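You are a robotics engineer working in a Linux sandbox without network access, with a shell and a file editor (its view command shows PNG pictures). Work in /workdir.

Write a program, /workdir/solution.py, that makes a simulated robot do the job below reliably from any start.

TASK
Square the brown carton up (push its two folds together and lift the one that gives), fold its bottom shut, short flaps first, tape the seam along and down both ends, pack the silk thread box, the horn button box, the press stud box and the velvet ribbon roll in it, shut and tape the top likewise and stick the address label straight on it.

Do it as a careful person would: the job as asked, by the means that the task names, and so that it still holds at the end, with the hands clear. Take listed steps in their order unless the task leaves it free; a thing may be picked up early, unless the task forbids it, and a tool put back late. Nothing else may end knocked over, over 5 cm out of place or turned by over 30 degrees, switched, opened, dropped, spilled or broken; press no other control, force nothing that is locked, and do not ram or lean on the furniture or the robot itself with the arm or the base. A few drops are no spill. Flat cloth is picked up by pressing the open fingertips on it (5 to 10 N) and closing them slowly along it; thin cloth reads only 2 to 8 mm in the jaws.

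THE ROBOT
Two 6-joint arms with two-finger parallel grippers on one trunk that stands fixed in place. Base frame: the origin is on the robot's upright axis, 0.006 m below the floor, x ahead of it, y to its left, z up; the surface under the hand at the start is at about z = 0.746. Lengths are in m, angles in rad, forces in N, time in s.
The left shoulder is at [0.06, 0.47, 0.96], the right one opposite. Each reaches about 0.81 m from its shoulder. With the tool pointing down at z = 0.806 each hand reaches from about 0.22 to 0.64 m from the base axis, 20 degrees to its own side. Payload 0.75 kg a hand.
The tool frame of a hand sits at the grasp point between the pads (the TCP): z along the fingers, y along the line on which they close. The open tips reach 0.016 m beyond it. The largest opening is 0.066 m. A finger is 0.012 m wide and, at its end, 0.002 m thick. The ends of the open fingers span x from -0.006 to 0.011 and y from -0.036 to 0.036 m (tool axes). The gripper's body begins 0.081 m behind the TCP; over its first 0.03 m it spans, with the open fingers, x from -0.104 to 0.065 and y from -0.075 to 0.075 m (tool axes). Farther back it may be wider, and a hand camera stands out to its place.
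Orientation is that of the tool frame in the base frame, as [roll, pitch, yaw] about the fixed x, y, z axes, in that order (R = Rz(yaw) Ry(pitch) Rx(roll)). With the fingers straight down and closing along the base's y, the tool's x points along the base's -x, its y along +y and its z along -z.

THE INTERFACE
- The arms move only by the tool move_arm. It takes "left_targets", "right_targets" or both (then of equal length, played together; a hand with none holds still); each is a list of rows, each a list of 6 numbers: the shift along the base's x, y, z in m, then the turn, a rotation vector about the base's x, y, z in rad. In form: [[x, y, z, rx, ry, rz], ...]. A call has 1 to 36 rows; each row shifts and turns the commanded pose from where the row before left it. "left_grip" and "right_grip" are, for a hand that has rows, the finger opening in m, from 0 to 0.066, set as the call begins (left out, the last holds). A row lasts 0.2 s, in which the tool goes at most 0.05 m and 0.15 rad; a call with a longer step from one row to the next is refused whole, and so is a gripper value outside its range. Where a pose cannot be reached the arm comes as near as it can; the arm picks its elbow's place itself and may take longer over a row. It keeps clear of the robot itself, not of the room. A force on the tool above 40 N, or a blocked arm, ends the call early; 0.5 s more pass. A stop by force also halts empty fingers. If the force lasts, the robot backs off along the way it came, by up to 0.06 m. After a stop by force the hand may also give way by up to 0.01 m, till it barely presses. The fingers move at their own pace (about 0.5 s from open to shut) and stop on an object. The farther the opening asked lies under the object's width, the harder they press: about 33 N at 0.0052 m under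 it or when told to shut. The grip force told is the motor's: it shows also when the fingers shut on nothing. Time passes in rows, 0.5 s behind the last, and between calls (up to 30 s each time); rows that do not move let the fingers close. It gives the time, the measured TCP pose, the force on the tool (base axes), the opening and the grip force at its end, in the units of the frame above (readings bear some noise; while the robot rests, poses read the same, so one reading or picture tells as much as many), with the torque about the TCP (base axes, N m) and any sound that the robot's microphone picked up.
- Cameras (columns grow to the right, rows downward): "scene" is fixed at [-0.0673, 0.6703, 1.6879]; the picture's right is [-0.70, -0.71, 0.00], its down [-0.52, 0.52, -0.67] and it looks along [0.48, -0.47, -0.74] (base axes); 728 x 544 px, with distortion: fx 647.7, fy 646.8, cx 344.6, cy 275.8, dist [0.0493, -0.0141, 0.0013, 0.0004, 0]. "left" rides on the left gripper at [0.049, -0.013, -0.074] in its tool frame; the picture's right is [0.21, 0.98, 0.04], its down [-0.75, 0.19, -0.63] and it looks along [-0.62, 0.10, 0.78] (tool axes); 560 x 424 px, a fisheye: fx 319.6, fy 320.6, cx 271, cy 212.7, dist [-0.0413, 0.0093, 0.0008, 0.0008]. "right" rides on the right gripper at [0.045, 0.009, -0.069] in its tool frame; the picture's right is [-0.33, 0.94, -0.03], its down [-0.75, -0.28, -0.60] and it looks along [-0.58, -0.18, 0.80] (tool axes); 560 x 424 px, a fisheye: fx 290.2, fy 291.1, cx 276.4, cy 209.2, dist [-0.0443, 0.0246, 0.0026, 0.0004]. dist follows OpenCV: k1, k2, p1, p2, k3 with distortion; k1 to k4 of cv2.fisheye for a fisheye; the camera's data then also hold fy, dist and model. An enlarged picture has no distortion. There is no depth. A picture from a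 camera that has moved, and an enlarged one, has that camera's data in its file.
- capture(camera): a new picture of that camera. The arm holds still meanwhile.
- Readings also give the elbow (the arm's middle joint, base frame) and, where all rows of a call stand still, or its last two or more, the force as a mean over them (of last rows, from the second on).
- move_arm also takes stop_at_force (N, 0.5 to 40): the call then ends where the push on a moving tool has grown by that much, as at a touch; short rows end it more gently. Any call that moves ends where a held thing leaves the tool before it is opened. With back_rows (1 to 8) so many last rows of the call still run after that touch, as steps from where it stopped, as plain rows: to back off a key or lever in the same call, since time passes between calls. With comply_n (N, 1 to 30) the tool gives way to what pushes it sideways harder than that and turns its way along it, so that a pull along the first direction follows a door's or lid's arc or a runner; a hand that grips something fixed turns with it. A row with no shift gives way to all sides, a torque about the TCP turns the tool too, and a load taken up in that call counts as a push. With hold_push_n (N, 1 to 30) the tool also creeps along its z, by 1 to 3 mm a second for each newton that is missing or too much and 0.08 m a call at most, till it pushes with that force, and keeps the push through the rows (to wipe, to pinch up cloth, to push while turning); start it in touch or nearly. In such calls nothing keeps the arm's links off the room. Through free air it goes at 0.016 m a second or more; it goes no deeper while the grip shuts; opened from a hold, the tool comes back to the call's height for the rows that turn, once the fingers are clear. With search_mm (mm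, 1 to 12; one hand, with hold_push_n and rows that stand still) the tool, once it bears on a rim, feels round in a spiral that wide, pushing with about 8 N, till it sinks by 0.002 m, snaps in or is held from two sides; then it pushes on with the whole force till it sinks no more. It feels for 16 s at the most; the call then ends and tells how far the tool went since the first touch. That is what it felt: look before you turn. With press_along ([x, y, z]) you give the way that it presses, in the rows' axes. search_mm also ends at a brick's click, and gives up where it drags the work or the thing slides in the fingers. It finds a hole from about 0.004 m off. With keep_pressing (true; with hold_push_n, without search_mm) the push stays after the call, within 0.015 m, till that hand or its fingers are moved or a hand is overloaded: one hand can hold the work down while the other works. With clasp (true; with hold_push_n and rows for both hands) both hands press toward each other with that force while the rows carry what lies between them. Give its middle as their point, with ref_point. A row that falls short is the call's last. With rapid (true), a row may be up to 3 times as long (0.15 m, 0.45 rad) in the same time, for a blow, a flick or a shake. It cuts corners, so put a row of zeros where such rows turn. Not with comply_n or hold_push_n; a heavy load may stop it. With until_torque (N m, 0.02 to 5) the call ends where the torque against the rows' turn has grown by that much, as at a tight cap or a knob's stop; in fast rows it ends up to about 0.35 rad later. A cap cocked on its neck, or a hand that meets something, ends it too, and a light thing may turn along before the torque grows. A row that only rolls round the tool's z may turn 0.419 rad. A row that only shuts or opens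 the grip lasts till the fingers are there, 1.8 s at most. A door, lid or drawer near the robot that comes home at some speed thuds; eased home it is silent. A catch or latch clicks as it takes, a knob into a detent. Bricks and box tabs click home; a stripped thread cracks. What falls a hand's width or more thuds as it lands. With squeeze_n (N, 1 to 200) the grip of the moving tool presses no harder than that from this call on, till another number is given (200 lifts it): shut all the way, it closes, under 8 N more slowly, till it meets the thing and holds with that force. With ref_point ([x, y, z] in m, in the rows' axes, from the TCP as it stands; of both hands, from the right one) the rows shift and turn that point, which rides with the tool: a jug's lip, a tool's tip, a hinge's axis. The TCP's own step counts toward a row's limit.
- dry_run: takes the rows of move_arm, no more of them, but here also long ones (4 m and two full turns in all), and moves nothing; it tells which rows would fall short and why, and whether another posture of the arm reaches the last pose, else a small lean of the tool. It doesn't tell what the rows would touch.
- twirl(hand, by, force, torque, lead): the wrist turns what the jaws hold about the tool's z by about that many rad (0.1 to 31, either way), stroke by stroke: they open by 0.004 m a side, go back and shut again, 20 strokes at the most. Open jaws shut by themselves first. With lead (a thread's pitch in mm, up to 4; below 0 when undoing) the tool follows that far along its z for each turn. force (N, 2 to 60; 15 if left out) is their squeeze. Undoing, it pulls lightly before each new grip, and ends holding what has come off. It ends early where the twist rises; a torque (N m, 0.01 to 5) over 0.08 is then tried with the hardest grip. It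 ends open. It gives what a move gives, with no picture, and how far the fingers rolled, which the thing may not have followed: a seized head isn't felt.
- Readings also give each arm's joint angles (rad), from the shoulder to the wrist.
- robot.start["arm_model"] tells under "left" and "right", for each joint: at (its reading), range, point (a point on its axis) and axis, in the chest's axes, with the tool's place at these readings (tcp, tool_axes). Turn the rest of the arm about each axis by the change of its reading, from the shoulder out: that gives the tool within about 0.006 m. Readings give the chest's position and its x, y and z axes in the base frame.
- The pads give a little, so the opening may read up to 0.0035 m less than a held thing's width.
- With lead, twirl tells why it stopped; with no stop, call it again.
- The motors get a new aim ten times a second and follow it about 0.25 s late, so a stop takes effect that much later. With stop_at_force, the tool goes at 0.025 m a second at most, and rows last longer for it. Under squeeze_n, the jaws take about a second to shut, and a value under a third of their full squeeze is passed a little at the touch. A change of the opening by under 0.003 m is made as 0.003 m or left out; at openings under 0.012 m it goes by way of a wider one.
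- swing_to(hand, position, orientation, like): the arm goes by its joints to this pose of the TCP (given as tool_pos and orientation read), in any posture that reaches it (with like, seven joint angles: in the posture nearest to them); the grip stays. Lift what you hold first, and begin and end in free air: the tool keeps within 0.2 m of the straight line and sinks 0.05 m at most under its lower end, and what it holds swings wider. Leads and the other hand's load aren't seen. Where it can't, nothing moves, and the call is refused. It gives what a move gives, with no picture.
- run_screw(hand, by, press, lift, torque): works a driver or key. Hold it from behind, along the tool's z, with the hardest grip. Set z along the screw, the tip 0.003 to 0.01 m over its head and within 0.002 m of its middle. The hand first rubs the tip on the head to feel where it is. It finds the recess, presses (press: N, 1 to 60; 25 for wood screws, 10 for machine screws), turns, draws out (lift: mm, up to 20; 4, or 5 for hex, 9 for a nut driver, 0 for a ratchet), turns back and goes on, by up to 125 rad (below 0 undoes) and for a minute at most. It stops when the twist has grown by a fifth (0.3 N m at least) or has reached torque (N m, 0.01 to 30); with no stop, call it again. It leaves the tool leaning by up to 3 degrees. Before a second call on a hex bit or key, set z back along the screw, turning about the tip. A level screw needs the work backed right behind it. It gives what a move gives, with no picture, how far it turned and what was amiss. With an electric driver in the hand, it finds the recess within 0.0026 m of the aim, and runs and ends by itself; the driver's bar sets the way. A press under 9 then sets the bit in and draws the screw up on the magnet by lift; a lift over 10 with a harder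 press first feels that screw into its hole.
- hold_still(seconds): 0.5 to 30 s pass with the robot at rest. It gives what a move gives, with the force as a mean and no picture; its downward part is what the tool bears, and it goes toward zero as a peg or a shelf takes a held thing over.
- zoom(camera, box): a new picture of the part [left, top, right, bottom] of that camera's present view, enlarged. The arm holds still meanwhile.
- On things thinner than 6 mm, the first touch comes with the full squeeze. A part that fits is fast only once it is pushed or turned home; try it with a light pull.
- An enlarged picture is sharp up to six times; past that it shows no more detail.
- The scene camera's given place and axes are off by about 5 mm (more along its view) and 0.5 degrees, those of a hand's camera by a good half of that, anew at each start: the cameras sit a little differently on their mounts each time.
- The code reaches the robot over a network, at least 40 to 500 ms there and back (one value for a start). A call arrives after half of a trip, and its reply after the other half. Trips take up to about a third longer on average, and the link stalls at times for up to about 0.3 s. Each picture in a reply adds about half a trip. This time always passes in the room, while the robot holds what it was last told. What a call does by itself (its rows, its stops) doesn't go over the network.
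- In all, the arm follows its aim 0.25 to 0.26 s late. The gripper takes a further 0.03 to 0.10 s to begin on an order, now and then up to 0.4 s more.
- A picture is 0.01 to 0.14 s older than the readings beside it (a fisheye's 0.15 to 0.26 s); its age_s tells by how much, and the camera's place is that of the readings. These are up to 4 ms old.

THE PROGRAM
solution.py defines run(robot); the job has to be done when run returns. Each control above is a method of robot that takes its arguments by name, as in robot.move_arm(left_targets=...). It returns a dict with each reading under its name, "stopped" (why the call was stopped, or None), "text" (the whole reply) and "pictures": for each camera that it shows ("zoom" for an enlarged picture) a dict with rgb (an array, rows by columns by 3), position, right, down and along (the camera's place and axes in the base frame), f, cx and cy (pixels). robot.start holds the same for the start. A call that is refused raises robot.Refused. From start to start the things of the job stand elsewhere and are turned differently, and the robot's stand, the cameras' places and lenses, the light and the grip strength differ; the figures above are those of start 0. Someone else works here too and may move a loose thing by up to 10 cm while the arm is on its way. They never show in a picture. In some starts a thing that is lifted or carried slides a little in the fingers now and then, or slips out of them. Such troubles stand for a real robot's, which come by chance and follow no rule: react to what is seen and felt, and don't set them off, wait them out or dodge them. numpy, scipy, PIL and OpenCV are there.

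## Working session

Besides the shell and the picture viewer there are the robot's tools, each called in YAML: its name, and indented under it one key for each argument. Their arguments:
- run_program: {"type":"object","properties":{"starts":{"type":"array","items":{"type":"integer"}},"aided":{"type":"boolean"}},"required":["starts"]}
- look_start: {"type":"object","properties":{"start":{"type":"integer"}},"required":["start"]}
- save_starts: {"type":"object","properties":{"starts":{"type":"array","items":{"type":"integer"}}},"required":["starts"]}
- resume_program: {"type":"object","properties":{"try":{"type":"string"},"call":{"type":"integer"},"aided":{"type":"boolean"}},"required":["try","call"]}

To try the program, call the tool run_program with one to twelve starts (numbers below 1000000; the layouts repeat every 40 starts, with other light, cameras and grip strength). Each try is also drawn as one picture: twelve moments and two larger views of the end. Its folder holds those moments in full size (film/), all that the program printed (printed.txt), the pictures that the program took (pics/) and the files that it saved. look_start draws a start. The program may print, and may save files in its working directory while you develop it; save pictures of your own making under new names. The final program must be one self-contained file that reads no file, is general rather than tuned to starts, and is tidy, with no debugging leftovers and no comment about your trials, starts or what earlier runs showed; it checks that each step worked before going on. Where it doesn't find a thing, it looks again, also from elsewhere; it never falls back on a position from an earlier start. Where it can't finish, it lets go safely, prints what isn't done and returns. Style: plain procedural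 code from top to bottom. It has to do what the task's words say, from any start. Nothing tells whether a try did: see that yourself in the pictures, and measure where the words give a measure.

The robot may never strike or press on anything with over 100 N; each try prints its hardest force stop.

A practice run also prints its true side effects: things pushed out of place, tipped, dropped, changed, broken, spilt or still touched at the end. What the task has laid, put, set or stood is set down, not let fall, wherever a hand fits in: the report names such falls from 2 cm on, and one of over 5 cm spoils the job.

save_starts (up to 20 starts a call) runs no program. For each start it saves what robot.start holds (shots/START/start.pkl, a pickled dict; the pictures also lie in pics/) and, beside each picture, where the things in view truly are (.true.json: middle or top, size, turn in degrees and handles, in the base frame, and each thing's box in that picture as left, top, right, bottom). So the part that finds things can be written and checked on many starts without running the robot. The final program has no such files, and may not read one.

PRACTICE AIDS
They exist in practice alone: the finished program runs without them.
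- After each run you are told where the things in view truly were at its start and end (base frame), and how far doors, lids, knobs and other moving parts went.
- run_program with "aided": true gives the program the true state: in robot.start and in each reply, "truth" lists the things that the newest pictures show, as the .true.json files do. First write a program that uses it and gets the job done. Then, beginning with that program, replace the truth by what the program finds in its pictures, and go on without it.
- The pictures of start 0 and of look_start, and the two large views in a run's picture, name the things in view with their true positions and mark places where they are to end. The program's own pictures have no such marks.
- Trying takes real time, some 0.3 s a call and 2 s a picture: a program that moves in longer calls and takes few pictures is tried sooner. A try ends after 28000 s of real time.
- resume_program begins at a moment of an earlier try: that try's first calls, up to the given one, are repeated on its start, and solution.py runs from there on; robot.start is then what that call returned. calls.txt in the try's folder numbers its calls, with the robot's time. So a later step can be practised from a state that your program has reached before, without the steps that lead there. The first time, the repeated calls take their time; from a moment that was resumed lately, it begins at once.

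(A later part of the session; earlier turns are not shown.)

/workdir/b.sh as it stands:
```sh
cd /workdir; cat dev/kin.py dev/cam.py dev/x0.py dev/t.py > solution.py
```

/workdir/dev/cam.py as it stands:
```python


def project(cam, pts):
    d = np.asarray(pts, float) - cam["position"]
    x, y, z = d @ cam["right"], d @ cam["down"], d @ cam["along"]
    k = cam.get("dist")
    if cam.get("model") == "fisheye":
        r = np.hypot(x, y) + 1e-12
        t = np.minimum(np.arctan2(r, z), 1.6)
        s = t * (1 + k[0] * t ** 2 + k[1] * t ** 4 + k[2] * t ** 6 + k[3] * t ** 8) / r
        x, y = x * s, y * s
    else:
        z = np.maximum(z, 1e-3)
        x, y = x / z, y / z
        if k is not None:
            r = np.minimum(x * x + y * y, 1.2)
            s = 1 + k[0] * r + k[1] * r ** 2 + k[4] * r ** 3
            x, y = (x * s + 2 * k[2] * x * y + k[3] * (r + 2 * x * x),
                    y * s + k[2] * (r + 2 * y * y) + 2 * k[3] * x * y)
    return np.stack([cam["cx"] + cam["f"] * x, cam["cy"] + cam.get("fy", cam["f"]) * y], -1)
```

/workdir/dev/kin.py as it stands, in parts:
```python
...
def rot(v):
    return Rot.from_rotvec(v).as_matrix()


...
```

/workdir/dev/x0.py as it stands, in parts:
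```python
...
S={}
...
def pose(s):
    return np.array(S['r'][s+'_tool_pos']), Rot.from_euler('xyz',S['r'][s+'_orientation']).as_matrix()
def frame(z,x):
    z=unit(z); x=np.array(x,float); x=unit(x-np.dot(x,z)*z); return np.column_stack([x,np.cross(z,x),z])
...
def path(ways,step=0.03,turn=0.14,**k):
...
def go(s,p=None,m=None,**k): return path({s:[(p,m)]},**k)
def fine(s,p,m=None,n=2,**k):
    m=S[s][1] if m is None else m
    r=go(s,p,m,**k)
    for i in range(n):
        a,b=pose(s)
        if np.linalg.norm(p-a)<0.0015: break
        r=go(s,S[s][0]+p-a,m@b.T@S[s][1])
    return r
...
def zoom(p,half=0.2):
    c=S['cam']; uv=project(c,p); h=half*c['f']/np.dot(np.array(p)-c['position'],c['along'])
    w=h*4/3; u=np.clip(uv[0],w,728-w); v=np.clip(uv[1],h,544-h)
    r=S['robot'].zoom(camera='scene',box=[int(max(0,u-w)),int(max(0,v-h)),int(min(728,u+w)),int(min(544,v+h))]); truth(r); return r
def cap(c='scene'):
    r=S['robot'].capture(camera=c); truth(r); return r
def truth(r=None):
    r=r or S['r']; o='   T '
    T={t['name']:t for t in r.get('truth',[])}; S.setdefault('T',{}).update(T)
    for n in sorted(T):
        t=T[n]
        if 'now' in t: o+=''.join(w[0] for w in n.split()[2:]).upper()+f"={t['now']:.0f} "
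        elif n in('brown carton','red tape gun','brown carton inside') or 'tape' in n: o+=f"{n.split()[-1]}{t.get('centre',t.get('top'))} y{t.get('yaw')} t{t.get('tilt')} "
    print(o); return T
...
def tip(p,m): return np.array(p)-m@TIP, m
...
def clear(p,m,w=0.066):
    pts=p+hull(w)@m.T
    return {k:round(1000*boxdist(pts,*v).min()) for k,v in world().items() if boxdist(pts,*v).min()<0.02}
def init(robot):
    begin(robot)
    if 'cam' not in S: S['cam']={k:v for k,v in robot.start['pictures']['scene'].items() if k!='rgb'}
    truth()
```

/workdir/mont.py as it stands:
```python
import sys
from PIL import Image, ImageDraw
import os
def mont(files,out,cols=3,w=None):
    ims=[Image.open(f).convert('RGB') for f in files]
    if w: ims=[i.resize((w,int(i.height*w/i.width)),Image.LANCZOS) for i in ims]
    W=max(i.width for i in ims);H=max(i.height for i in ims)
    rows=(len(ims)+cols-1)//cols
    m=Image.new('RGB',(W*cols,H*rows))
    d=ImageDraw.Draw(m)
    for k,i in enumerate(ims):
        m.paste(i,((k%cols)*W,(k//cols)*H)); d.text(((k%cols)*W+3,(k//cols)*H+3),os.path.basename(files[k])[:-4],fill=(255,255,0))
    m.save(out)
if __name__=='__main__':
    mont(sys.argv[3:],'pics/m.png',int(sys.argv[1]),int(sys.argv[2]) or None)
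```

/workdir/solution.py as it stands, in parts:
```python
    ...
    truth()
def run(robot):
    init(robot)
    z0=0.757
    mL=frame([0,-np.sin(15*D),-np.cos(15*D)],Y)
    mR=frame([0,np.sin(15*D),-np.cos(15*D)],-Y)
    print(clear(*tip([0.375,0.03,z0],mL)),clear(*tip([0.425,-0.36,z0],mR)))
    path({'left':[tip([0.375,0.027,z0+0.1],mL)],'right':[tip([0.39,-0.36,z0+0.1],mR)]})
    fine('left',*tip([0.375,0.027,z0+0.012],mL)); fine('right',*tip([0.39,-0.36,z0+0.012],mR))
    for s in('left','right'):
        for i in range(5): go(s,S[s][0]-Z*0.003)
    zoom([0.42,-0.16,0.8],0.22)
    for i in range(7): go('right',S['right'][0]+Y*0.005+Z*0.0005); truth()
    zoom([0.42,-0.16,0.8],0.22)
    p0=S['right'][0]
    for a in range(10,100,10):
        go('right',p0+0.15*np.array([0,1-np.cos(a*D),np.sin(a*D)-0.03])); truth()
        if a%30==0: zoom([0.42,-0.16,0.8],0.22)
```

View /workdir/pics/m.png

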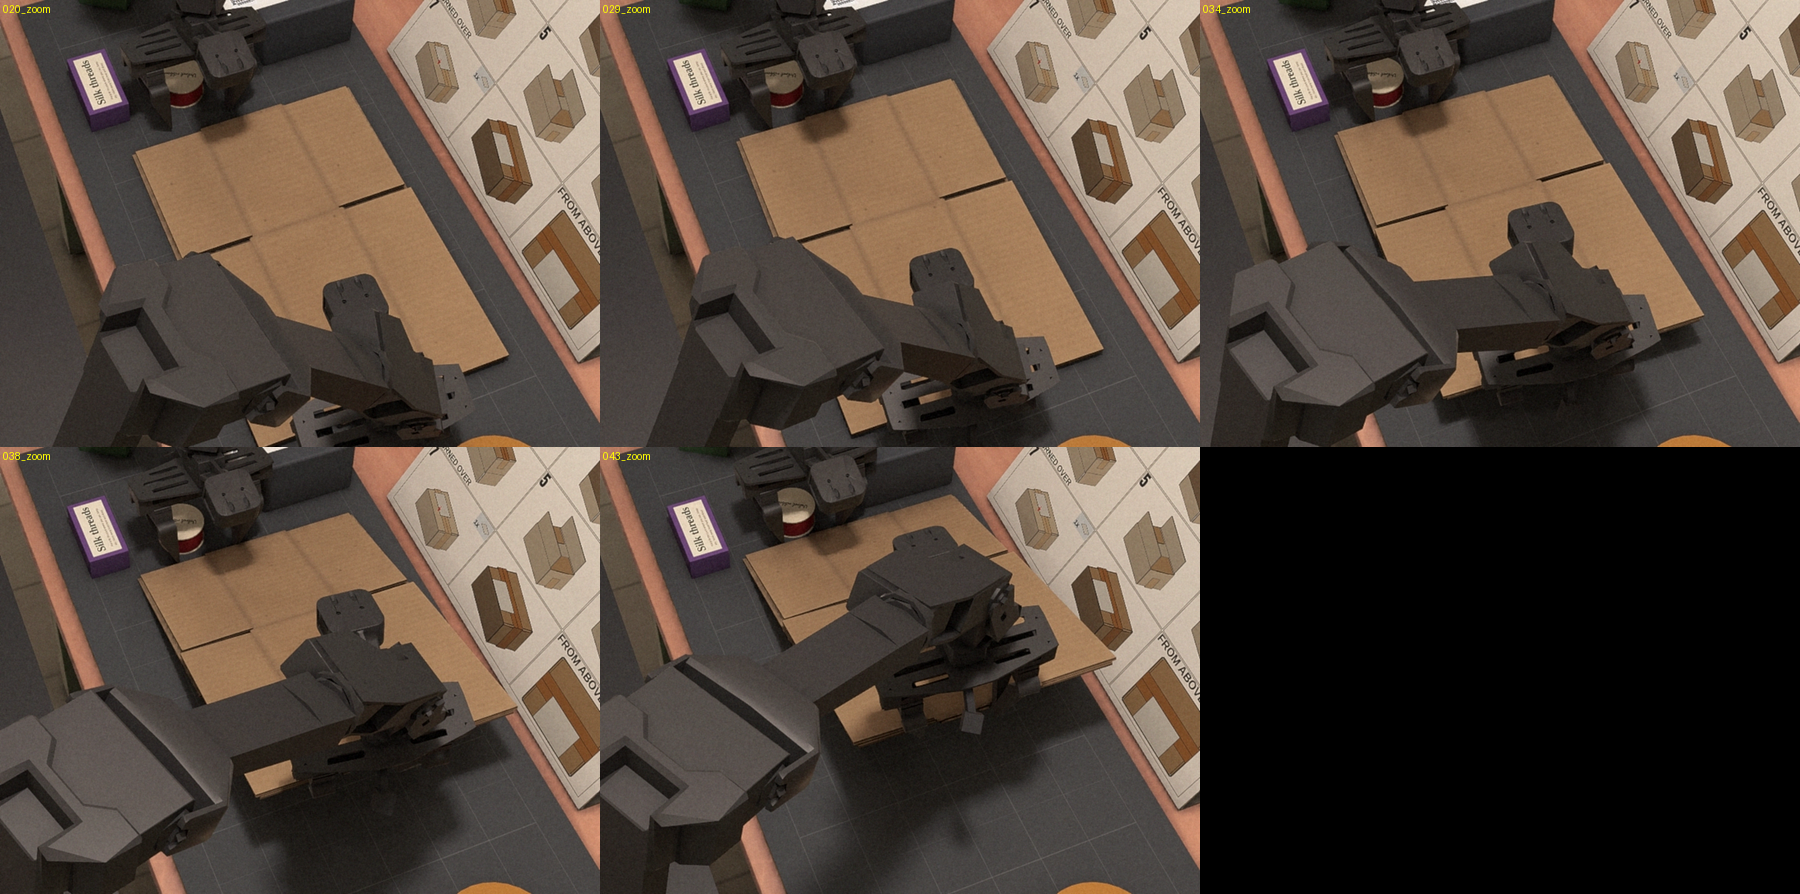

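```bash
cd /workdir; python3 - <<'E'
s=open('dev/x0.py').read()
a=s.index('def truth('); b=s.index('TIP=')
s=s[:a]+'''def truth(r=None,quiet=False):
    r=r or S['r']; o='   T '
    T={t['name']:t for t in r.get('truth',[])}; S.setdefault('T',{}).update(T)
    for n in sorted(T):
        t=T[n]
        if 'now' in t:
            if abs(t['now'])>1.5: o+=''.join(w[0] for w in n.split()[2:]).upper()+f"={t['now']:.1f} "
        elif n in('brown carton','red tape gun')[:S.get('tn',1)]: o+=f"{n.split()[-1]}{t.get('centre',t.get('top'))} y{t.get('yaw')} t{t.get('tilt')} "
    if not quiet: print(o)
    return T
def flat():
    t=S['T']['brown carton left wall']; i=S['T']['brown carton inside']; C=rot(Z*(i['yaw']+90)*D)
    o=np.array(t['centre'])+C@[0,0.075,0]; o[2]=S['T']['black project board']['foot_top_z'][1]
    return o,C
def variant(starts):
    b=np.array(S['T']['black project board']['centre'][:2])
    P={0:(.469,-.283),1:(.419,-.157),2:(.42,-.164),3:(.522,-.234),4:(.483,-.283),5:(.483,-.093),6:(.469,-.148),7:(.45,-.178),8:(.485,-.198),9:(.441,-.153),10:(.464,-.194),11:(.482,-.305),12:(.403,-.207),13:(.39,-.405),14:(.479,-.331),15:(.482,-.172),16:(.479,-.136),17:(.504,-.105),18:(.456,-.226),19:(.458,-.123)}
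    return int(np.argmin([np.linalg.norm(b-P[s]) for s in starts]))
def touch(s,d=-Z,step=0.003,n=15,f=7):
    for i in range(n):
        a=pose(s)[0]; r=go(s,S[s][0]+d*step)
        if -np.dot(r[s+'_contact_force'],d)>f and np.dot(pose(s)[0]-a,d)<step*0.6: break
'''+s[b:]
s+='''
def run(robot):
    init(robot)
    try: main(robot)
    finally: print('.'*3000)
'''
open('dev/x0.py','w').write(s)
E
sed -i "s/print('.'\*3000)/print(' '*3000)/" dev/x0.py
cat > p.sh <<'E'
cd /workdir; n=$(ls -d runs/* | tail -1 | cut -d_ -f1); for d in ${n}_*; do echo "== $d"; grep -v '^ *$' $d/printed.txt | grep -E "${1:-.}" | tail -${2:-200} | cut -c1-260; done
E
cat > v.sh <<'E'
cd /workdir; n=$(ls -d runs/* | tail -1 | cut -d_ -f1); python3 mont.py ${1:-3} ${2:-600} $(ls ${n}_*${3}/pics/*.png | grep -v /000_ | grep -E "${4:-.}")
E
cat > dev/t.py <<'E'
def main(robot):
    o,C=flat(); v=variant([2,9,7])
    tl=lambda a:[0,np.sin(a*D),-np.cos(a*D)]
    if v==0: mL,mR,wl,wr,oL,oR=frame(tl(-12),-Y),frame(tl(0),-Y),0.04,0.04,0.006,-0.006
    if v==1: mL,mR,wl,wr,oL,oR=frame(tl(0),-X),frame(tl(0),-X),0,0,0.004,-0.006
    if v==2: mL,mR,wl,wr,oL,oR=frame(tl(-20),-Y),frame(tl(12),-X),0.04,0.066,0.006,0.032
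    mL=C@mL;mR=C@mR
    pl=o+C@[-0.02,oL+0.008,0]; pr=o+C@[-0.02,-0.36+oR-0.008,0.007 if v==2 else 0]
    print(clear(*tip(pl,mL),wl),clear(*tip(pr,mR),wr))
    path({'left':[tip(pl+Z*0.1,mL)],'right':[tip(pr+Z*0.1,mR)]},left_grip=wl,right_grip=wr)
    fine('left',*tip(pl+Z*0.016,mL)); fine('right',*tip(pr+Z*0.016,mR))
    for s in('left','right'):
        touch(s); go(s,S[s][0]+Z*0.005)
    for i in range(14):
        r=path({'right':[(S['right'][0]+C@Y*0.003,None)],'left':[(S['left'][0]-C@Y*0.002,None)]}); truth()
        if r['right_contact_force'][1]<-22: break
    zoom(o-Y*0.18,0.22)
    for i in range(10):
        r=go('right',S['right'][0]+C@[0,0.0003*i,0.004]); truth()
    zoom(o-Y*0.18,0.22)
E
sh b.sh
```

```text
(no output)
```

run_program:
  starts: [2,9,7]
  aided: true

```text
start 2: the program ran to its end; ended at 41 s after 43 calls; force stops 0; side effects: parcel board is still touched; swap carton back is still touched; swap carton left is still touched; picture: runs/008_start2/film.png
truly, at the start (base frame, m): brown carton middle [0.424, -0.089, 0.758], turned -90.0 degrees; silk thread box middle [0.288, 0.1, 0.772], turned 90.0 degrees; brown carton inside top [0.38, -0.089, 0.835], turned -90.0 degrees; horn button box middle [0.346, 0.249, 0.771], turned 147.0 degrees; press stud box middle [0.48, 0.257, 0.769], turned -102.0 degrees; velvet ribbon roll middle [0.377, 0.079, 0.77], turned 155.0 degrees; address label middle [0.498, 0.136, 0.832], turned -90.0 degrees; brown carton left bottom flap middle [0.339, -0.059, 0.765], turned to 0.0 degrees (shut 90.0, open 0.0); brown carton front bottom flap middle [0.336, -0.089, 0.758], turned to 0.0 degrees (shut 90.0, open 0.0); brown carton left wall middle [0.424, -0.059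, 0.765], turned to 2.0 degrees (shut 90.0, open 0.0); brown carton back bottom flap middle [0.336, -0.239, 0.768], turned to 0.0 degrees (shut 90.0, open 0.0); black project board middle [0.42, -0.164, 0.751], turned -90.0 degrees; brown carton back wall middle [0.425, -0.239, 0.768], turned to 178.0 degrees (shut 90.0, open 0.0); brown carton right bottom flap middle [0.34, -0.269, 0.761], turned to -0.0 degrees (shut 90.0, open 0.0); brown carton left top flap middle [0.509, -0.058, 0.765], turned to 0.0 degrees (shut 90.0, open 0.0); brown carton front top flap middle [0.513, -0.088, 0.758], turned to 0.0 degrees (shut 90.0, open 0.0)
truly, at the end (base frame, m): brown carton middle [0.433, -0.081, 0.765], turned -93.0 degrees; silk thread box middle [0.288, 0.1, 0.772], turned 90.0 degrees; brown carton inside top [0.389, -0.074, 0.841], turned -93.0 degrees; horn button box middle [0.347, 0.249, 0.771], turned 147.0 degrees; press stud box middle [0.48, 0.257, 0.769], turned -102.0 degrees; velvet ribbon roll middle [0.376, 0.081, 0.77], turned 155.0 degrees; address label middle [0.498, 0.137, 0.832], turned -90.0 degrees; brown carton right wall middle [0.425, -0.26, 0.778], turned to 2.0 degrees (shut 90.0, open 0.0); brown carton left wall middle [0.435, -0.05, 0.769], turned to 2.0 degrees (shut 90.0, open 0.0); brown carton right bottom flap middle [0.34, -0.256, 0.778], turned to -0.0 degrees (shut 90.0, open 0.0); brown carton left bottom flap middle [0.35, -0.046, 0.769], turned to 0.0 degrees (shut 90.0, open 0.0); brown carton back wall middle [0.426, -0.229, 0.783], turned to 178.0 degrees (shut 90.0, open 0.0); brown carton back bottom flap middle [0.337, -0.225, 0.783], turned to 0.0 degrees (shut 90.0, open 0.0); brown carton right top flap middle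 [0.509, -0.264, 0.778], turned to -0.0 degrees (shut 90.0, open 0.0); brown carton left top flap middle [0.52, -0.054, 0.769], turned to 0.0 degrees (shut 90.0, open 0.0); brown carton front bottom flap middle [0.344, -0.076, 0.765], turned to 0.0 degrees (shut 90.0, open 0.0)
truly, parts that move: brown carton left bottom flap turns from 90 (shut) to 0 (open) degrees: 0 at the start, 0 to 0 on the way, 0 at the end; brown carton front bottom flap turns from 90 (shut) to 0 (open) degrees: 0 at the start, 0 to 0 on the way, 0 at the end; brown carton left wall turns from 90 (shut) to 0 (open) degrees: 2 at the start, 2 to 2 on the way, 2 at the end; brown carton back bottom flap turns from 90 (shut) to 0 (open) degrees: 0 at the start, 0 to 0 on the way, 0 at the end; brown carton back wall turns from 90 (shut) to 0 (open) degrees: 178 at the start, 178 to 178 on the way, 178 at the end; brown carton right bottom flap turns from 90 (shut) to 0 (open) degrees: -0 at the start, -0 to -0 on the way, -0 at the end; brown carton left top flap turns from 90 (shut) to 0 (open) degrees: 0 at the start, 0 to 0 on the way, 0 at the end; brown carton front top flap turns from 90 (shut) to 0 (open) degrees: 0 at the start, 0 to 0 on the way, 0 at the end

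start 9: the program ran to its end; ended at 40 s after 48 calls; force stops 0; side effects: swap carton back is still touched; swap carton left is still touched; picture: runs/008_start9/film.png
truly, at the start (base frame, m): brown carton middle [0.449, -0.078, 0.745], turned -93.0 degrees; silk thread box middle [0.343, 0.147, 0.76], turned -145.0 degrees; brown carton inside top [0.405, -0.076, 0.821], turned -93.0 degrees; horn button box middle [0.376, 0.245, 0.759], turned 87.0 degrees; press stud box middle [0.566, 0.259, 0.757], turned 161.0 degrees; velvet ribbon roll middle [0.427, 0.128, 0.757], turned 50.0 degrees; address label middle [0.535, 0.143, 0.818], turned -93.0 degrees; label feeder middle [0.561, 0.142, 0.78], turned -93.0 degrees; brown carton front bottom flap middle [0.361, -0.074, 0.745], turned to 0.0 degrees (shut 90.0, open 0.0); brown carton left bottom flap middle [0.366, -0.044, 0.751], turned to 0.0 degrees (shut 90.0, open 0.0); brown carton back bottom flap middle [0.353, -0.223, 0.754], turned to 0.0 degrees (shut 90.0, open 0.0); brown carton left wall middle [0.451, -0.048, 0.751], turned to 2.0 degrees (shut 90.0, open 0.0); brown carton right bottom flap middle [0.356, -0.254, 0.747], turned to -0.0 degrees (shut 90.0, open 0.0); black project board middle [0.441, -0.153, 0.737], turned -93.0 degrees; brown carton back wall middle [0.442, -0.228, 0.754], turned to 178.0 degrees (shut 90.0, open 0.0); brown carton right wall middle [0.44, -0.258, 0.747], turned to 2.0 degrees (shut 90.0, open 0.0)
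truly, at the end (base frame, m): brown carton middle [0.458, -0.07, 0.75], turned -95.0 degrees; silk thread box middle [0.343, 0.147, 0.76], turned -145.0 degrees; brown carton inside top [0.414, -0.061, 0.827], turned -95.0 degrees; horn button box middle [0.376, 0.245, 0.759], turned 87.0 degrees; press stud box middle [0.567, 0.259, 0.757], turned 161.0 degrees; velvet ribbon roll middle [0.427, 0.128, 0.757], turned 50.0 degrees; address label middle [0.535, 0.143, 0.818], turned -93.0 degrees; brown carton left wall middle [0.461, -0.039, 0.755], turned to 2.0 degrees (shut 90.0, open 0.0); brown carton right wall middle [0.442, -0.249, 0.762], turned to 2.0 degrees (shut 90.0, open 0.0); brown carton right bottom flap middle [0.357, -0.241, 0.762], turned to -0.0 degrees (shut 90.0, open 0.0); brown carton left bottom flap middle [0.376, -0.032, 0.755], turned to 0.0 degrees (shut 90.0, open 0.0); brown carton back wall middle [0.445, -0.218, 0.767], turned to 178.0 degrees (shut 90.0, open 0.0); brown carton left top flap middle [0.546, -0.047, 0.755], turned to 0.0 degrees (shut 90.0, open 0.0); brown carton back bottom flap middle [0.356, -0.21, 0.767], turned to 0.0 degrees (shut 90.0, open 0.0); brown carton front bottom flap middle [0.37, -0.062, 0.75], turned to 0.0 degrees (shut 90.0, open 0.0); brown carton right top flap middle [0.527, -0.256, 0.762], turned to -0.0 degrees (shut 90.0, open 0.0)
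truly, parts that move: brown carton front bottom flap turns from 90 (shut) to 0 (open) degrees: 0 at the start, 0 to 0 on the way, 0 at the end; brown carton left bottom flap turns from 90 (shut) to 0 (open) degrees: 0 at the start, 0 to 0 on the way, 0 at the end; brown carton back bottom flap turns from 90 (shut) to 0 (open) degrees: 0 at the start, 0 to 0 on the way, 0 at the end; brown carton left wall turns from 90 (shut) to 0 (open) degrees: 2 at the start, 2 to 2 on the way, 2 at the end; brown carton right bottom flap turns from 90 (shut) to 0 (open) degrees: -0 at the start, -0 to -0 on the way, -0 at the end; brown carton back wall turns from 90 (shut) to 0 (open) degrees: 178 at the start, 178 to 178 on the way, 178 at the end; brown carton right wall turns from 90 (shut) to 0 (open) degrees: 2 at the start, 2 to 2 on the way, 2 at the end; brown carton left top flap turns from 90 (shut) to 0 (open) degrees: 0 at the start, 0 to 0 on the way, 0 at the end

start 7: the program ran to its end; ended at 50 s after 44 calls; force stops 0; side effects: parcel board is still touched; swap carton is still touched; swap carton right is still touched; swap carton left is still touched; picture: runs/008_start7/film.png
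truly, at the start (base frame, m): brown carton middle [0.463, -0.104, 0.755], turned -96.0 degrees; silk thread box middle [0.341, 0.15, 0.769], turned -164.0 degrees; brown carton inside top [0.418, -0.099, 0.831], turned -96.0 degrees; horn button box middle [0.383, 0.252, 0.768], turned 92.0 degrees; press stud box middle [0.545, 0.231, 0.766], turned -151.0 degrees; velvet ribbon roll middle [0.431, 0.134, 0.768], turned 23.0 degrees; address label middle [0.559, 0.113, 0.828], turned -96.0 degrees; brown carton left bottom flap middle [0.381, -0.066, 0.761], turned to 0.0 degrees (shut 90.0, open 0.0); brown carton front bottom flap middle [0.374, -0.095, 0.755], turned to 0.0 degrees (shut 90.0, open 0.0); brown carton left wall middle [0.465, -0.074, 0.761], turned to 2.0 degrees (shut 90.0, open 0.0); brown carton back bottom flap middle [0.36, -0.244, 0.764], turned to 0.0 degrees (shut 90.0, open 0.0); black project board middle [0.45, -0.178, 0.747], turned -96.0 degrees; brown carton right bottom flap middle [0.361, -0.275, 0.757], turned to -0.0 degrees (shut 90.0, open 0.0); brown carton back wall middle [0.448, -0.253, 0.764], turned to 178.0 degrees (shut 90.0, open 0.0); brown carton right wall middle [0.445, -0.283, 0.757], turned to 2.0 degrees (shut 90.0, open 0.0); brown carton left top flap middle [0.55, -0.082, 0.761], turned to 0.0 degrees (shut 90.0, open 0.0)
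truly, at the end (base frame, m): brown carton middle [0.467, -0.101, 0.761], turned -96.0 degrees; silk thread box middle [0.342, 0.15, 0.769], turned -164.0 degrees; brown carton inside top [0.423, -0.092, 0.838], turned -96.0 degrees; horn button box middle [0.383, 0.252, 0.768], turned 92.0 degrees; press stud box middle [0.545, 0.231, 0.766], turned -151.0 degrees; velvet ribbon roll middle [0.431, 0.134, 0.768], turned 23.0 degrees; address label middle [0.559, 0.113, 0.828], turned -96.0 degrees; brown carton right wall middle [0.447, -0.28, 0.774], turned to 2.0 degrees (shut 90.0, open 0.0); brown carton back wall middle [0.45, -0.249, 0.778], turned to 178.0 degrees (shut 90.0, open 0.0); brown carton right bottom flap middle [0.362, -0.27, 0.774], turned to -0.0 degrees (shut 90.0, open 0.0); brown carton left wall middle [0.47, -0.071, 0.766], turned to 2.0 degrees (shut 90.0, open 0.0); brown carton back bottom flap middle [0.362, -0.239, 0.779], turned to 0.0 degrees (shut 90.0, open 0.0); brown carton left bottom flap middle [0.386, -0.061, 0.766], turned to 0.0 degrees (shut 90.0, open 0.0); brown carton right top flap middle [0.531, -0.289, 0.773], turned to -0.0 degrees (shut 90.0, open 0.0); brown carton back top flap middle [0.538, -0.259, 0.778], turned to 0.0 degrees (shut 90.0, open 0.0); brown carton left top flap middle [0.555, -0.081, 0.765], turned to 0.0 degrees (shut 90.0, open 0.0)
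truly, parts that move: brown carton left bottom flap turns from 90 (shut) to 0 (open) degrees: 0 at the start, 0 to 0 on the way, 0 at the end; brown carton front bottom flap turns from 90 (shut) to 0 (open) degrees: 0 at the start, 0 to 0 on the way, 0 at the end; brown carton left wall turns from 90 (shut) to 0 (open) degrees: 2 at the start, 2 to 2 on the way, 2 at the end; brown carton back bottom flap turns from 90 (shut) to 0 (open) degrees: 0 at the start, 0 to 0 on the way, 0 at the end; brown carton right bottom flap turns from 90 (shut) to 0 (open) degrees: -0 at the start, -0 to -0 on the way, -0 at the end; brown carton back wall turns from 90 (shut) to 0 (open) degrees: 178 at the start, 178 to 178 on the way, 178 at the end; brown carton right wall turns from 90 (shut) to 0 (open) degrees: 2 at the start, 2 to 2 on the way, 2 at the end; brown carton left top flap turns from 90 (shut) to 0 (open) degrees: 0 at the start, 0 to 0 on the way, 0 at the end
```

```bash
cd /workdir; sh v.sh; sh p.sh . 34
```

```text
== runs/008_start2
R 28.3 [ 0.402 -0.345  0.773] e [ -4. -13.   7.] [0.2 1.7 0.4] F [-7.8, -13.6, 7.4] g 0.0402 
L 28.3 [0.409 0.029 0.772] e [ 1. 13.  1.] [ 2.3 -0.4 -0.3] F [-9.9, 18.1, 6.2] g 0.0394 
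   T carton[0.429, -0.082, 0.759] y-91.0 t0 BW=178.0 LW=2.0 RW=2.0 
R 29.2 [ 0.402 -0.345  0.773] e [ -4. -16.   7.] [-0.2  1.8  0.6] F [-9.2, -17.6, 9.9] g 0.0402 
L 29.2 [0.41  0.028 0.772] e [ 2. 14.  1.] [ 2.6 -0.5 -0.5] F [-11.0, 21.3, 7.6] g 0.0392 
   T carton[0.43, -0.082, 0.759] y-91.0 t0 BW=178.0 LW=2.0 RW=2.0 
R 30.1 [ 0.402 -0.344  0.773] e [ -3. -19.   7.] [-0.5  2.   1.1] F [-10.6, -20.6, 11.2] g 0.0405 
L 30.1 [0.411 0.028 0.772] e [ 3. 16.  1.] [ 2.9 -0.5 -0.7] F [-11.1, 24.7, 9.2] g 0.0397 
   T carton[0.431, -0.082, 0.759] y-91.0 t0 BW=178.0 LW=2.0 RW=2.0 
R 31.0 [ 0.402 -0.344  0.773] e [ -3. -21.   7.] [-0.7  2.1  1.2] F [-10.0, -22.6, 11.5] g 0.0405 
L 31.0 [0.413 0.028 0.772] e [ 4. 18.  1.] [ 3.1 -0.6 -0.8] F [-11.1, 26.7, 10.2] g 0.0402 
   T carton[0.431, -0.082, 0.759] y-92.0 t0 BW=178.0 LW=2.0 RW=2.0 
   T carton[0.432, -0.082, 0.759] y-92.0 t0 BW=178.0 LW=2.0 RW=2.0 
R 32.2 [ 0.401 -0.344  0.773] e [ -4. -21.   3.] [-0.8  2.3  1.3] F [-7.1, -20.7, 5.1] g 0.0402 
   T carton[0.432, -0.082, 0.758] y-92.0 t0 BW=178.0 LW=2.0 RW=2.0 
R 33.1 [ 0.4   -0.344  0.774] e [ -5. -21.  -1.] [-1.   2.7  1.3] F [-7.1, -20.6, -0.3] g 0.0402 
   T carton[0.432, -0.082, 0.759] y-92.0 t0 BW=178.0 LW=2.0 RW=2.0 
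R 34.0 [ 0.398 -0.344  0.774] e [ -7. -22.  -4.] [-1.2  3.2  1. ] F [-4.4, -18.9, -2.8] g 0.04 
   T carton[0.432, -0.082, 0.759] y-92.0 t0 BW=178.0 LW=2.0 RW=2.0 
R 34.9 [ 0.397 -0.344  0.774] e [ -8. -22.  -8.] [-1.4  3.7  0.5] F [-2.3, -18.5, -4.5] g 0.04 
   T carton[0.431, -0.082, 0.759] y-93.0 t0 BW=178.0 LW=2.0 RW=2.0 
R 35.8 [ 0.396 -0.344  0.775] e [ -9. -24. -11.] [-1.6  4.1  0.3] F [-1.1, -18.8, -6.1] g 0.04 
   T carton[0.431, -0.082, 0.759] y-93.0 t0 BW=178.0 LW=2.0 RW=2.0 
R 36.7 [ 0.396 -0.344  0.779] e [ -9. -25. -11.] [-1.7  4.2  0.2] F [-0.6, -19.3, -5.4] g 0.04 
   T carton[0.431, -0.082, 0.76] y-93.0 t1 BW=178.0 LW=2.0 RW=2.0 
R 37.6 [ 0.397 -0.343  0.782] e [ -8. -26. -12.] [-1.9  4.2  0.2] F [-2.1, -21.9, -4.8] g 0.04 
   T carton[0.432, -0.082, 0.761] y-93.0 t2 BW=178.0 LW=2.0 RW=2.0 
R 38.5 [ 0.397 -0.343  0.786] e [ -8. -28. -12.] [-2.1  4.3  0.2] F [-1.1, -23.0, -4.9] g 0.04 
   T carton[0.432, -0.082, 0.762] y-93.0 t2 BW=178.0 LW=2.0 RW=2.0 
R 39.4 [ 0.398 -0.342  0.79 ] e [ -7. -30. -12.] [-2.3  4.2  0.2] F [-2.3, -24.1, -4.5] g 0.04 
   T carton[0.432, -0.081, 0.764] y-93.0 t3 BW=178.0 LW=2.0 RW=2.0 
R 40.4 [ 0.398 -0.341  0.794] e [ -7. -32. -12.] [-2.4  4.2  0.2] F [-2.9, -26.3, -4.5] g 0.04 
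   T carton[0.433, -0.081, 0.765] y-93.0 t3 BW=178.0 LW=2.0 RW=2.0 
   T carton[0.433, -0.081, 0.765] y-93.0 t3 BW=178.0 LW=2.0 RW=2.0 
== runs/008_start7
R 34.6 [ 0.423 -0.323  0.776] e [ -2. -13.   5.] [ 0.2 -0.  -1.1] F [-6.2, -12.1, 4.8] g 0.066 
L 34.6 [0.461 0.018 0.769] e [ 6. 10.  6.] [ 1.6 -0.8  0.4] F [-11.5, 20.1, 9.9] g 0.0408 
   T carton[0.465, -0.101, 0.755] y-96.0 t0 BW=178.0 LW=2.0 RW=2.0 
R 35.7 [ 0.423 -0.323  0.776] e [ -2. -16.   4.] [-0.   0.1 -1.3] F [-8.6, -16.2, 4.1] g 0.066 
L 35.7 [0.462 0.018 0.769] e [ 7. 12.  6.] [ 1.9 -0.9  0.4] F [-11.4, 21.2, 12.1] g 0.0408 
   T carton[0.465, -0.102, 0.755] y-96.0 t0 BW=178.0 LW=2.0 RW=2.0 
R 36.8 [ 0.424 -0.323  0.776] e [ -1. -19.   4.] [-0.2  0.  -1.3] F [-8.7, -18.9, 6.2] g 0.066 
L 36.8 [0.463 0.018 0.769] e [ 8. 14.  6.] [ 2.  -1.   0.2] F [-11.8, 22.3, 12.9] g 0.0411 
   T carton[0.466, -0.102, 0.755] y-96.0 t0 BW=178.0 LW=2.0 RW=2.0 
R 37.9 [ 0.426 -0.323  0.776] e [ -0. -22.   5.] [-0.3  0.  -1.3] F [-9.2, -23.1, 6.3] g 0.066 
L 37.9 [0.464 0.018 0.769] e [ 9. 16.  6.] [ 2.3 -1.   0.1] F [-14.5, 26.4, 14.8] g 0.0411 
   T carton[0.467, -0.102, 0.755] y-96.0 t0 BW=178.0 LW=2.0 RW=2.0 
   T carton[0.467, -0.102, 0.755] y-96.0 t0 BW=178.0 LW=2.0 RW=2.0 
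R 39.6 [ 0.425 -0.323  0.776] e [ -1. -22.   0.] [-0.3  0.3 -1.4] F [-6.2, -18.5, 1.6] g 0.066 
   T carton[0.467, -0.102, 0.755] y-96.0 t0 BW=178.0 LW=2.0 RW=2.0 
R 40.7 [ 0.424 -0.323  0.777] e [ -2. -22.  -3.] [-0.4  0.9 -1.6] F [-4.8, -19.6, 0.9] g 0.066 
   T carton[0.467, -0.102, 0.755] y-96.0 t0 BW=178.0 LW=2.0 RW=2.0 
R 41.8 [ 0.422 -0.323  0.777] e [ -4. -22.  -7.] [-0.6  1.4 -1.8] F [-3.4, -18.9, -1.1] g 0.066 
   T carton[0.466, -0.102, 0.755] y-96.0 t0 BW=178.0 LW=2.0 RW=2.0 
R 42.8 [ 0.421 -0.322  0.778] e [ -5. -23. -10.] [-0.8  1.9 -2. ] F [-1.4, -17.6, -3.8] g 0.066 
   T carton[0.466, -0.102, 0.755] y-96.0 t0 BW=178.0 LW=2.0 RW=2.0 
R 43.9 [ 0.42  -0.322  0.78 ] e [ -6. -24. -12.] [-1.   2.3 -2.2] F [-0.2, -18.8, -4.7] g 0.066 
   T carton[0.465, -0.102, 0.756] y-97.0 t0 BW=178.0 LW=2.0 RW=2.0 
R 45.0 [ 0.42  -0.322  0.782] e [ -6. -25. -14.] [-1.3  2.4 -1.9] F [-1.5, -18.3, -6.1] g 0.066 
   T carton[0.466, -0.102, 0.757] y-97.0 t1 BW=178.0 LW=2.0 RW=2.0 
R 46.1 [ 0.42  -0.322  0.785] e [ -7. -26. -15.] [-1.5  2.4 -1.6] F [-3.0, -20.1, -5.7] g 0.066 
   T carton[0.466, -0.102, 0.757] y-97.0 t1 BW=178.0 LW=2.0 RW=2.0 
R 47.2 [ 0.42  -0.321  0.789] e [ -7. -28. -15.] [-1.7  2.5 -1.6] F [-1.6, -21.5, -6.0] g 0.066 
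   T carton[0.466, -0.102, 0.759] y-97.0 t2 BW=178.0 LW=2.0 RW=2.0 
R 48.3 [ 0.421 -0.321  0.792] e [ -6. -30. -15.] [-1.9  2.5 -1.8] F [-2.0, -23.2, -4.9] g 0.066 
   T carton[0.466, -0.102, 0.76] y-96.0 t3 BW=178.0 LW=2.0 RW=2.0 
R 49.4 [ 0.422 -0.32   0.796] e [ -5. -32. -16.] [-2.1  2.6 -1.8] F [-1.7, -25.7, -4.6] g 0.066 
   T carton[0.466, -0.102, 0.761] y-96.0 t3 BW=178.0 LW=2.0 RW=2.0 
   T carton[0.467, -0.101, 0.761] y-96.0 t3 BW=178.0 LW=2.0 RW=2.0 
== runs/008_start9
R 29.0 [ 0.418 -0.329  0.759] e [ -2. -15.   5.] [-0.1 -0.1 -0.2] F [-8.8, -13.9, 7.8] g 0.0 
L 29.0 [0.445 0.031 0.76 ] e [ 6. 12.  5.] [ 0.7 -0.7  0.6] F [-12.8, 20.8, 9.3] g 0.0 
   T carton[0.453, -0.072, 0.745] y-93.0 t0 BW=178.0 LW=2.0 RW=2.0 
R 29.8 [ 0.419 -0.329  0.76 ] e [ -1. -17.   5.] [-0.4  0.1 -0.3] F [-10.0, -17.8, 6.8] g 0.0 
L 29.8 [0.446 0.032 0.759] e [ 7. 14.  5.] [ 1.  -0.9  0.6] F [-13.2, 23.2, 9.4] g 0.0 
   T carton[0.454, -0.072, 0.745] y-93.0 t0 BW=178.0 LW=2.0 RW=2.0 
R 30.6 [ 0.42  -0.328  0.759] e [  0. -20.   5.] [-0.6  0.1 -0.4] F [-10.8, -20.8, 10.3] g 0.0 
L 30.6 [0.448 0.032 0.76 ] e [10. 16.  5.] [ 1.2 -0.9  0.6] F [-13.3, 26.3, 11.1] g 0.0 
   T carton[0.456, -0.072, 0.745] y-93.0 t0 BW=178.0 LW=2.0 RW=2.0 
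R 31.4 [ 0.42  -0.328  0.759] e [ -0. -22.   5.] [-0.8  0.2 -0.8] F [-10.2, -22.3, 11.0] g 0.0 
L 31.4 [0.45  0.032 0.76 ] e [11. 18.  5.] [ 1.5 -0.9  0.6] F [-13.7, 29.2, 10.9] g 0.0 
   T carton[0.457, -0.072, 0.745] y-94.0 t0 BW=178.0 LW=2.0 RW=2.0 
   T carton[0.457, -0.072, 0.745] y-94.0 t0 BW=178.0 LW=2.0 RW=2.0 
R 32.4 [ 0.42  -0.327  0.76 ] e [ -1. -22.   1.] [-0.9  0.3 -0.9] F [-8.0, -20.4, 1.3] g 0.0 
   T carton[0.458, -0.072, 0.745] y-94.0 t0 BW=178.0 LW=2.0 RW=2.0 
R 33.2 [ 0.419 -0.328  0.76 ] e [ -2. -23.  -2.] [-1.   0.7 -1. ] F [-5.0, -18.3, 0.0] g 0.0 
   T carton[0.457, -0.072, 0.745] y-94.0 t0 BW=178.0 LW=2.0 RW=2.0 
R 34.0 [ 0.416 -0.327  0.76 ] e [ -4. -23.  -6.] [-1.3  1.3 -0.9] F [-5.1, -17.0, -2.2] g 0.0 
   T carton[0.457, -0.072, 0.745] y-94.0 t0 BW=178.0 LW=2.0 RW=2.0 
R 34.8 [ 0.415 -0.328  0.76 ] e [ -5. -24. -10.] [-1.5  1.7 -0.7] F [-4.2, -17.5, -3.8] g 0.0 
   T carton[0.456, -0.072, 0.745] y-95.0 t0 BW=178.0 LW=2.0 RW=2.0 
R 35.5 [ 0.413 -0.327  0.761] e [ -8. -25. -13.] [-1.7  2.2 -0.8] F [-2.3, -16.8, -5.7] g 0.0 
   T carton[0.456, -0.072, 0.745] y-95.0 t0 BW=178.0 LW=2.0 RW=2.0 
R 36.3 [ 0.412 -0.327  0.764] e [ -9. -26. -15.] [-1.9  2.5 -0.9] F [-1.4, -18.9, -5.6] g 0.0 
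   T carton[0.455, -0.072, 0.746] y-95.0 t1 BW=178.0 LW=2.0 RW=2.0 
R 37.1 [ 0.412 -0.327  0.768] e [ -8. -28. -15.] [-1.9  2.5 -1.1] F [-2.8, -18.7, -5.5] g 0.0 
   T carton[0.456, -0.072, 0.747] y-95.0 t1 BW=178.0 LW=2.0 RW=2.0 
R 37.9 [ 0.414 -0.326  0.772] e [ -7. -29. -15.] [-2.2  2.5 -1.3] F [-2.5, -21.5, -4.8] g 0.0 
   T carton[0.456, -0.072, 0.748] y-95.0 t2 BW=178.0 LW=2.0 RW=2.0 
R 38.7 [ 0.414 -0.326  0.775] e [ -7. -31. -15.] [-2.3  2.5 -1.4] F [-2.0, -21.9, -4.7] g 0.0 
   T carton[0.457, -0.071, 0.749] y-95.0 t2 BW=178.0 LW=2.0 RW=2.0 
R 39.5 [ 0.415 -0.324  0.779] e [ -6. -32. -15.] [-2.5  2.6 -1.6] F [-1.8, -24.2, -4.7] g 0.0 
   T carton[0.458, -0.07, 0.75] y-95.0 t3 BW=178.0 LW=2.0 RW=2.0 
   T carton[0.458, -0.07, 0.75] y-95.0 t3 BW=178.0 LW=2.0 RW=2.0 
```

```bash
cd /workdir; cat > dev/t.py <<'E'
def main(robot):
    o,C=flat(); v=variant([2,9,7,10])
    tl=lambda a:[0,np.sin(a*D),-np.cos(a*D)]
    h=0; F=30; x=-0.025
    if v==0: mL,mR,wl,wr,oL,oR=frame(tl(-20),-Y),frame(tl(0),-Y),0.02,0.02,0.006,-0.006
    if v==1: mL,mR,wl,wr,oL,oR=frame(tl(-30),-X),frame(tl(0),-Y),0,0.02,0.004,-0.006; x=-0.035
    if v==2: mL,mR,wl,wr,oL,oR=frame(tl(-20),-Y),frame(tl(22),Y),0.02,0.02,0.006,-0.006; h=0.005
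    if v==3: mL,mR,wl,wr,oL,oR=frame(tl(-20),-Y),frame(tl(0),-Y),0.02,0.02,0.006,-0.006; F=9
    mL=C@mL;mR=C@mR
    pl=o+C@[x,oL+0.006,0]; pr=o+C@[x,-0.36+oR-0.008,0]
    print(clear(*tip(pl,mL),wl),clear(*tip(pr,mR),wr))
    path({'left':[tip(pl+Z*0.1,mL)],'right':[tip(pr+Z*0.1,mR)]},left_grip=wl,right_grip=wr)
    fine('left',*tip(pl+Z*0.016,mL)); fine('right',*tip(pr+Z*0.016,mR))
    for s in('left','right'):
        touch(s); p=pose(s)[0]; go(s,S[s][0]+Z*0.005)
    if h:
        for i in range(12):
            if pose(s)[0][2]>p[2]+h-0.001: break
            go(s,S[s][0]+Z*0.002)
    for i in range(18):
        r=path({'right':[(S['right'][0]+C@Y*0.003,None)],'left':[(S['left'][0]-C@[0.001,0.002,0],None)]}); truth()
        if r['right_contact_force'][1]<-F: break
    cap('left'); cap('right')
    for i in range(8):
        r=go('right',S['right'][0]+C@([0,0,0.004] if v<3 else [0,0.0013*i,0.02])); truth()
    zoom(o-Y*0.18,0.22)
E
sh b.sh
```

```text
(no output)
```

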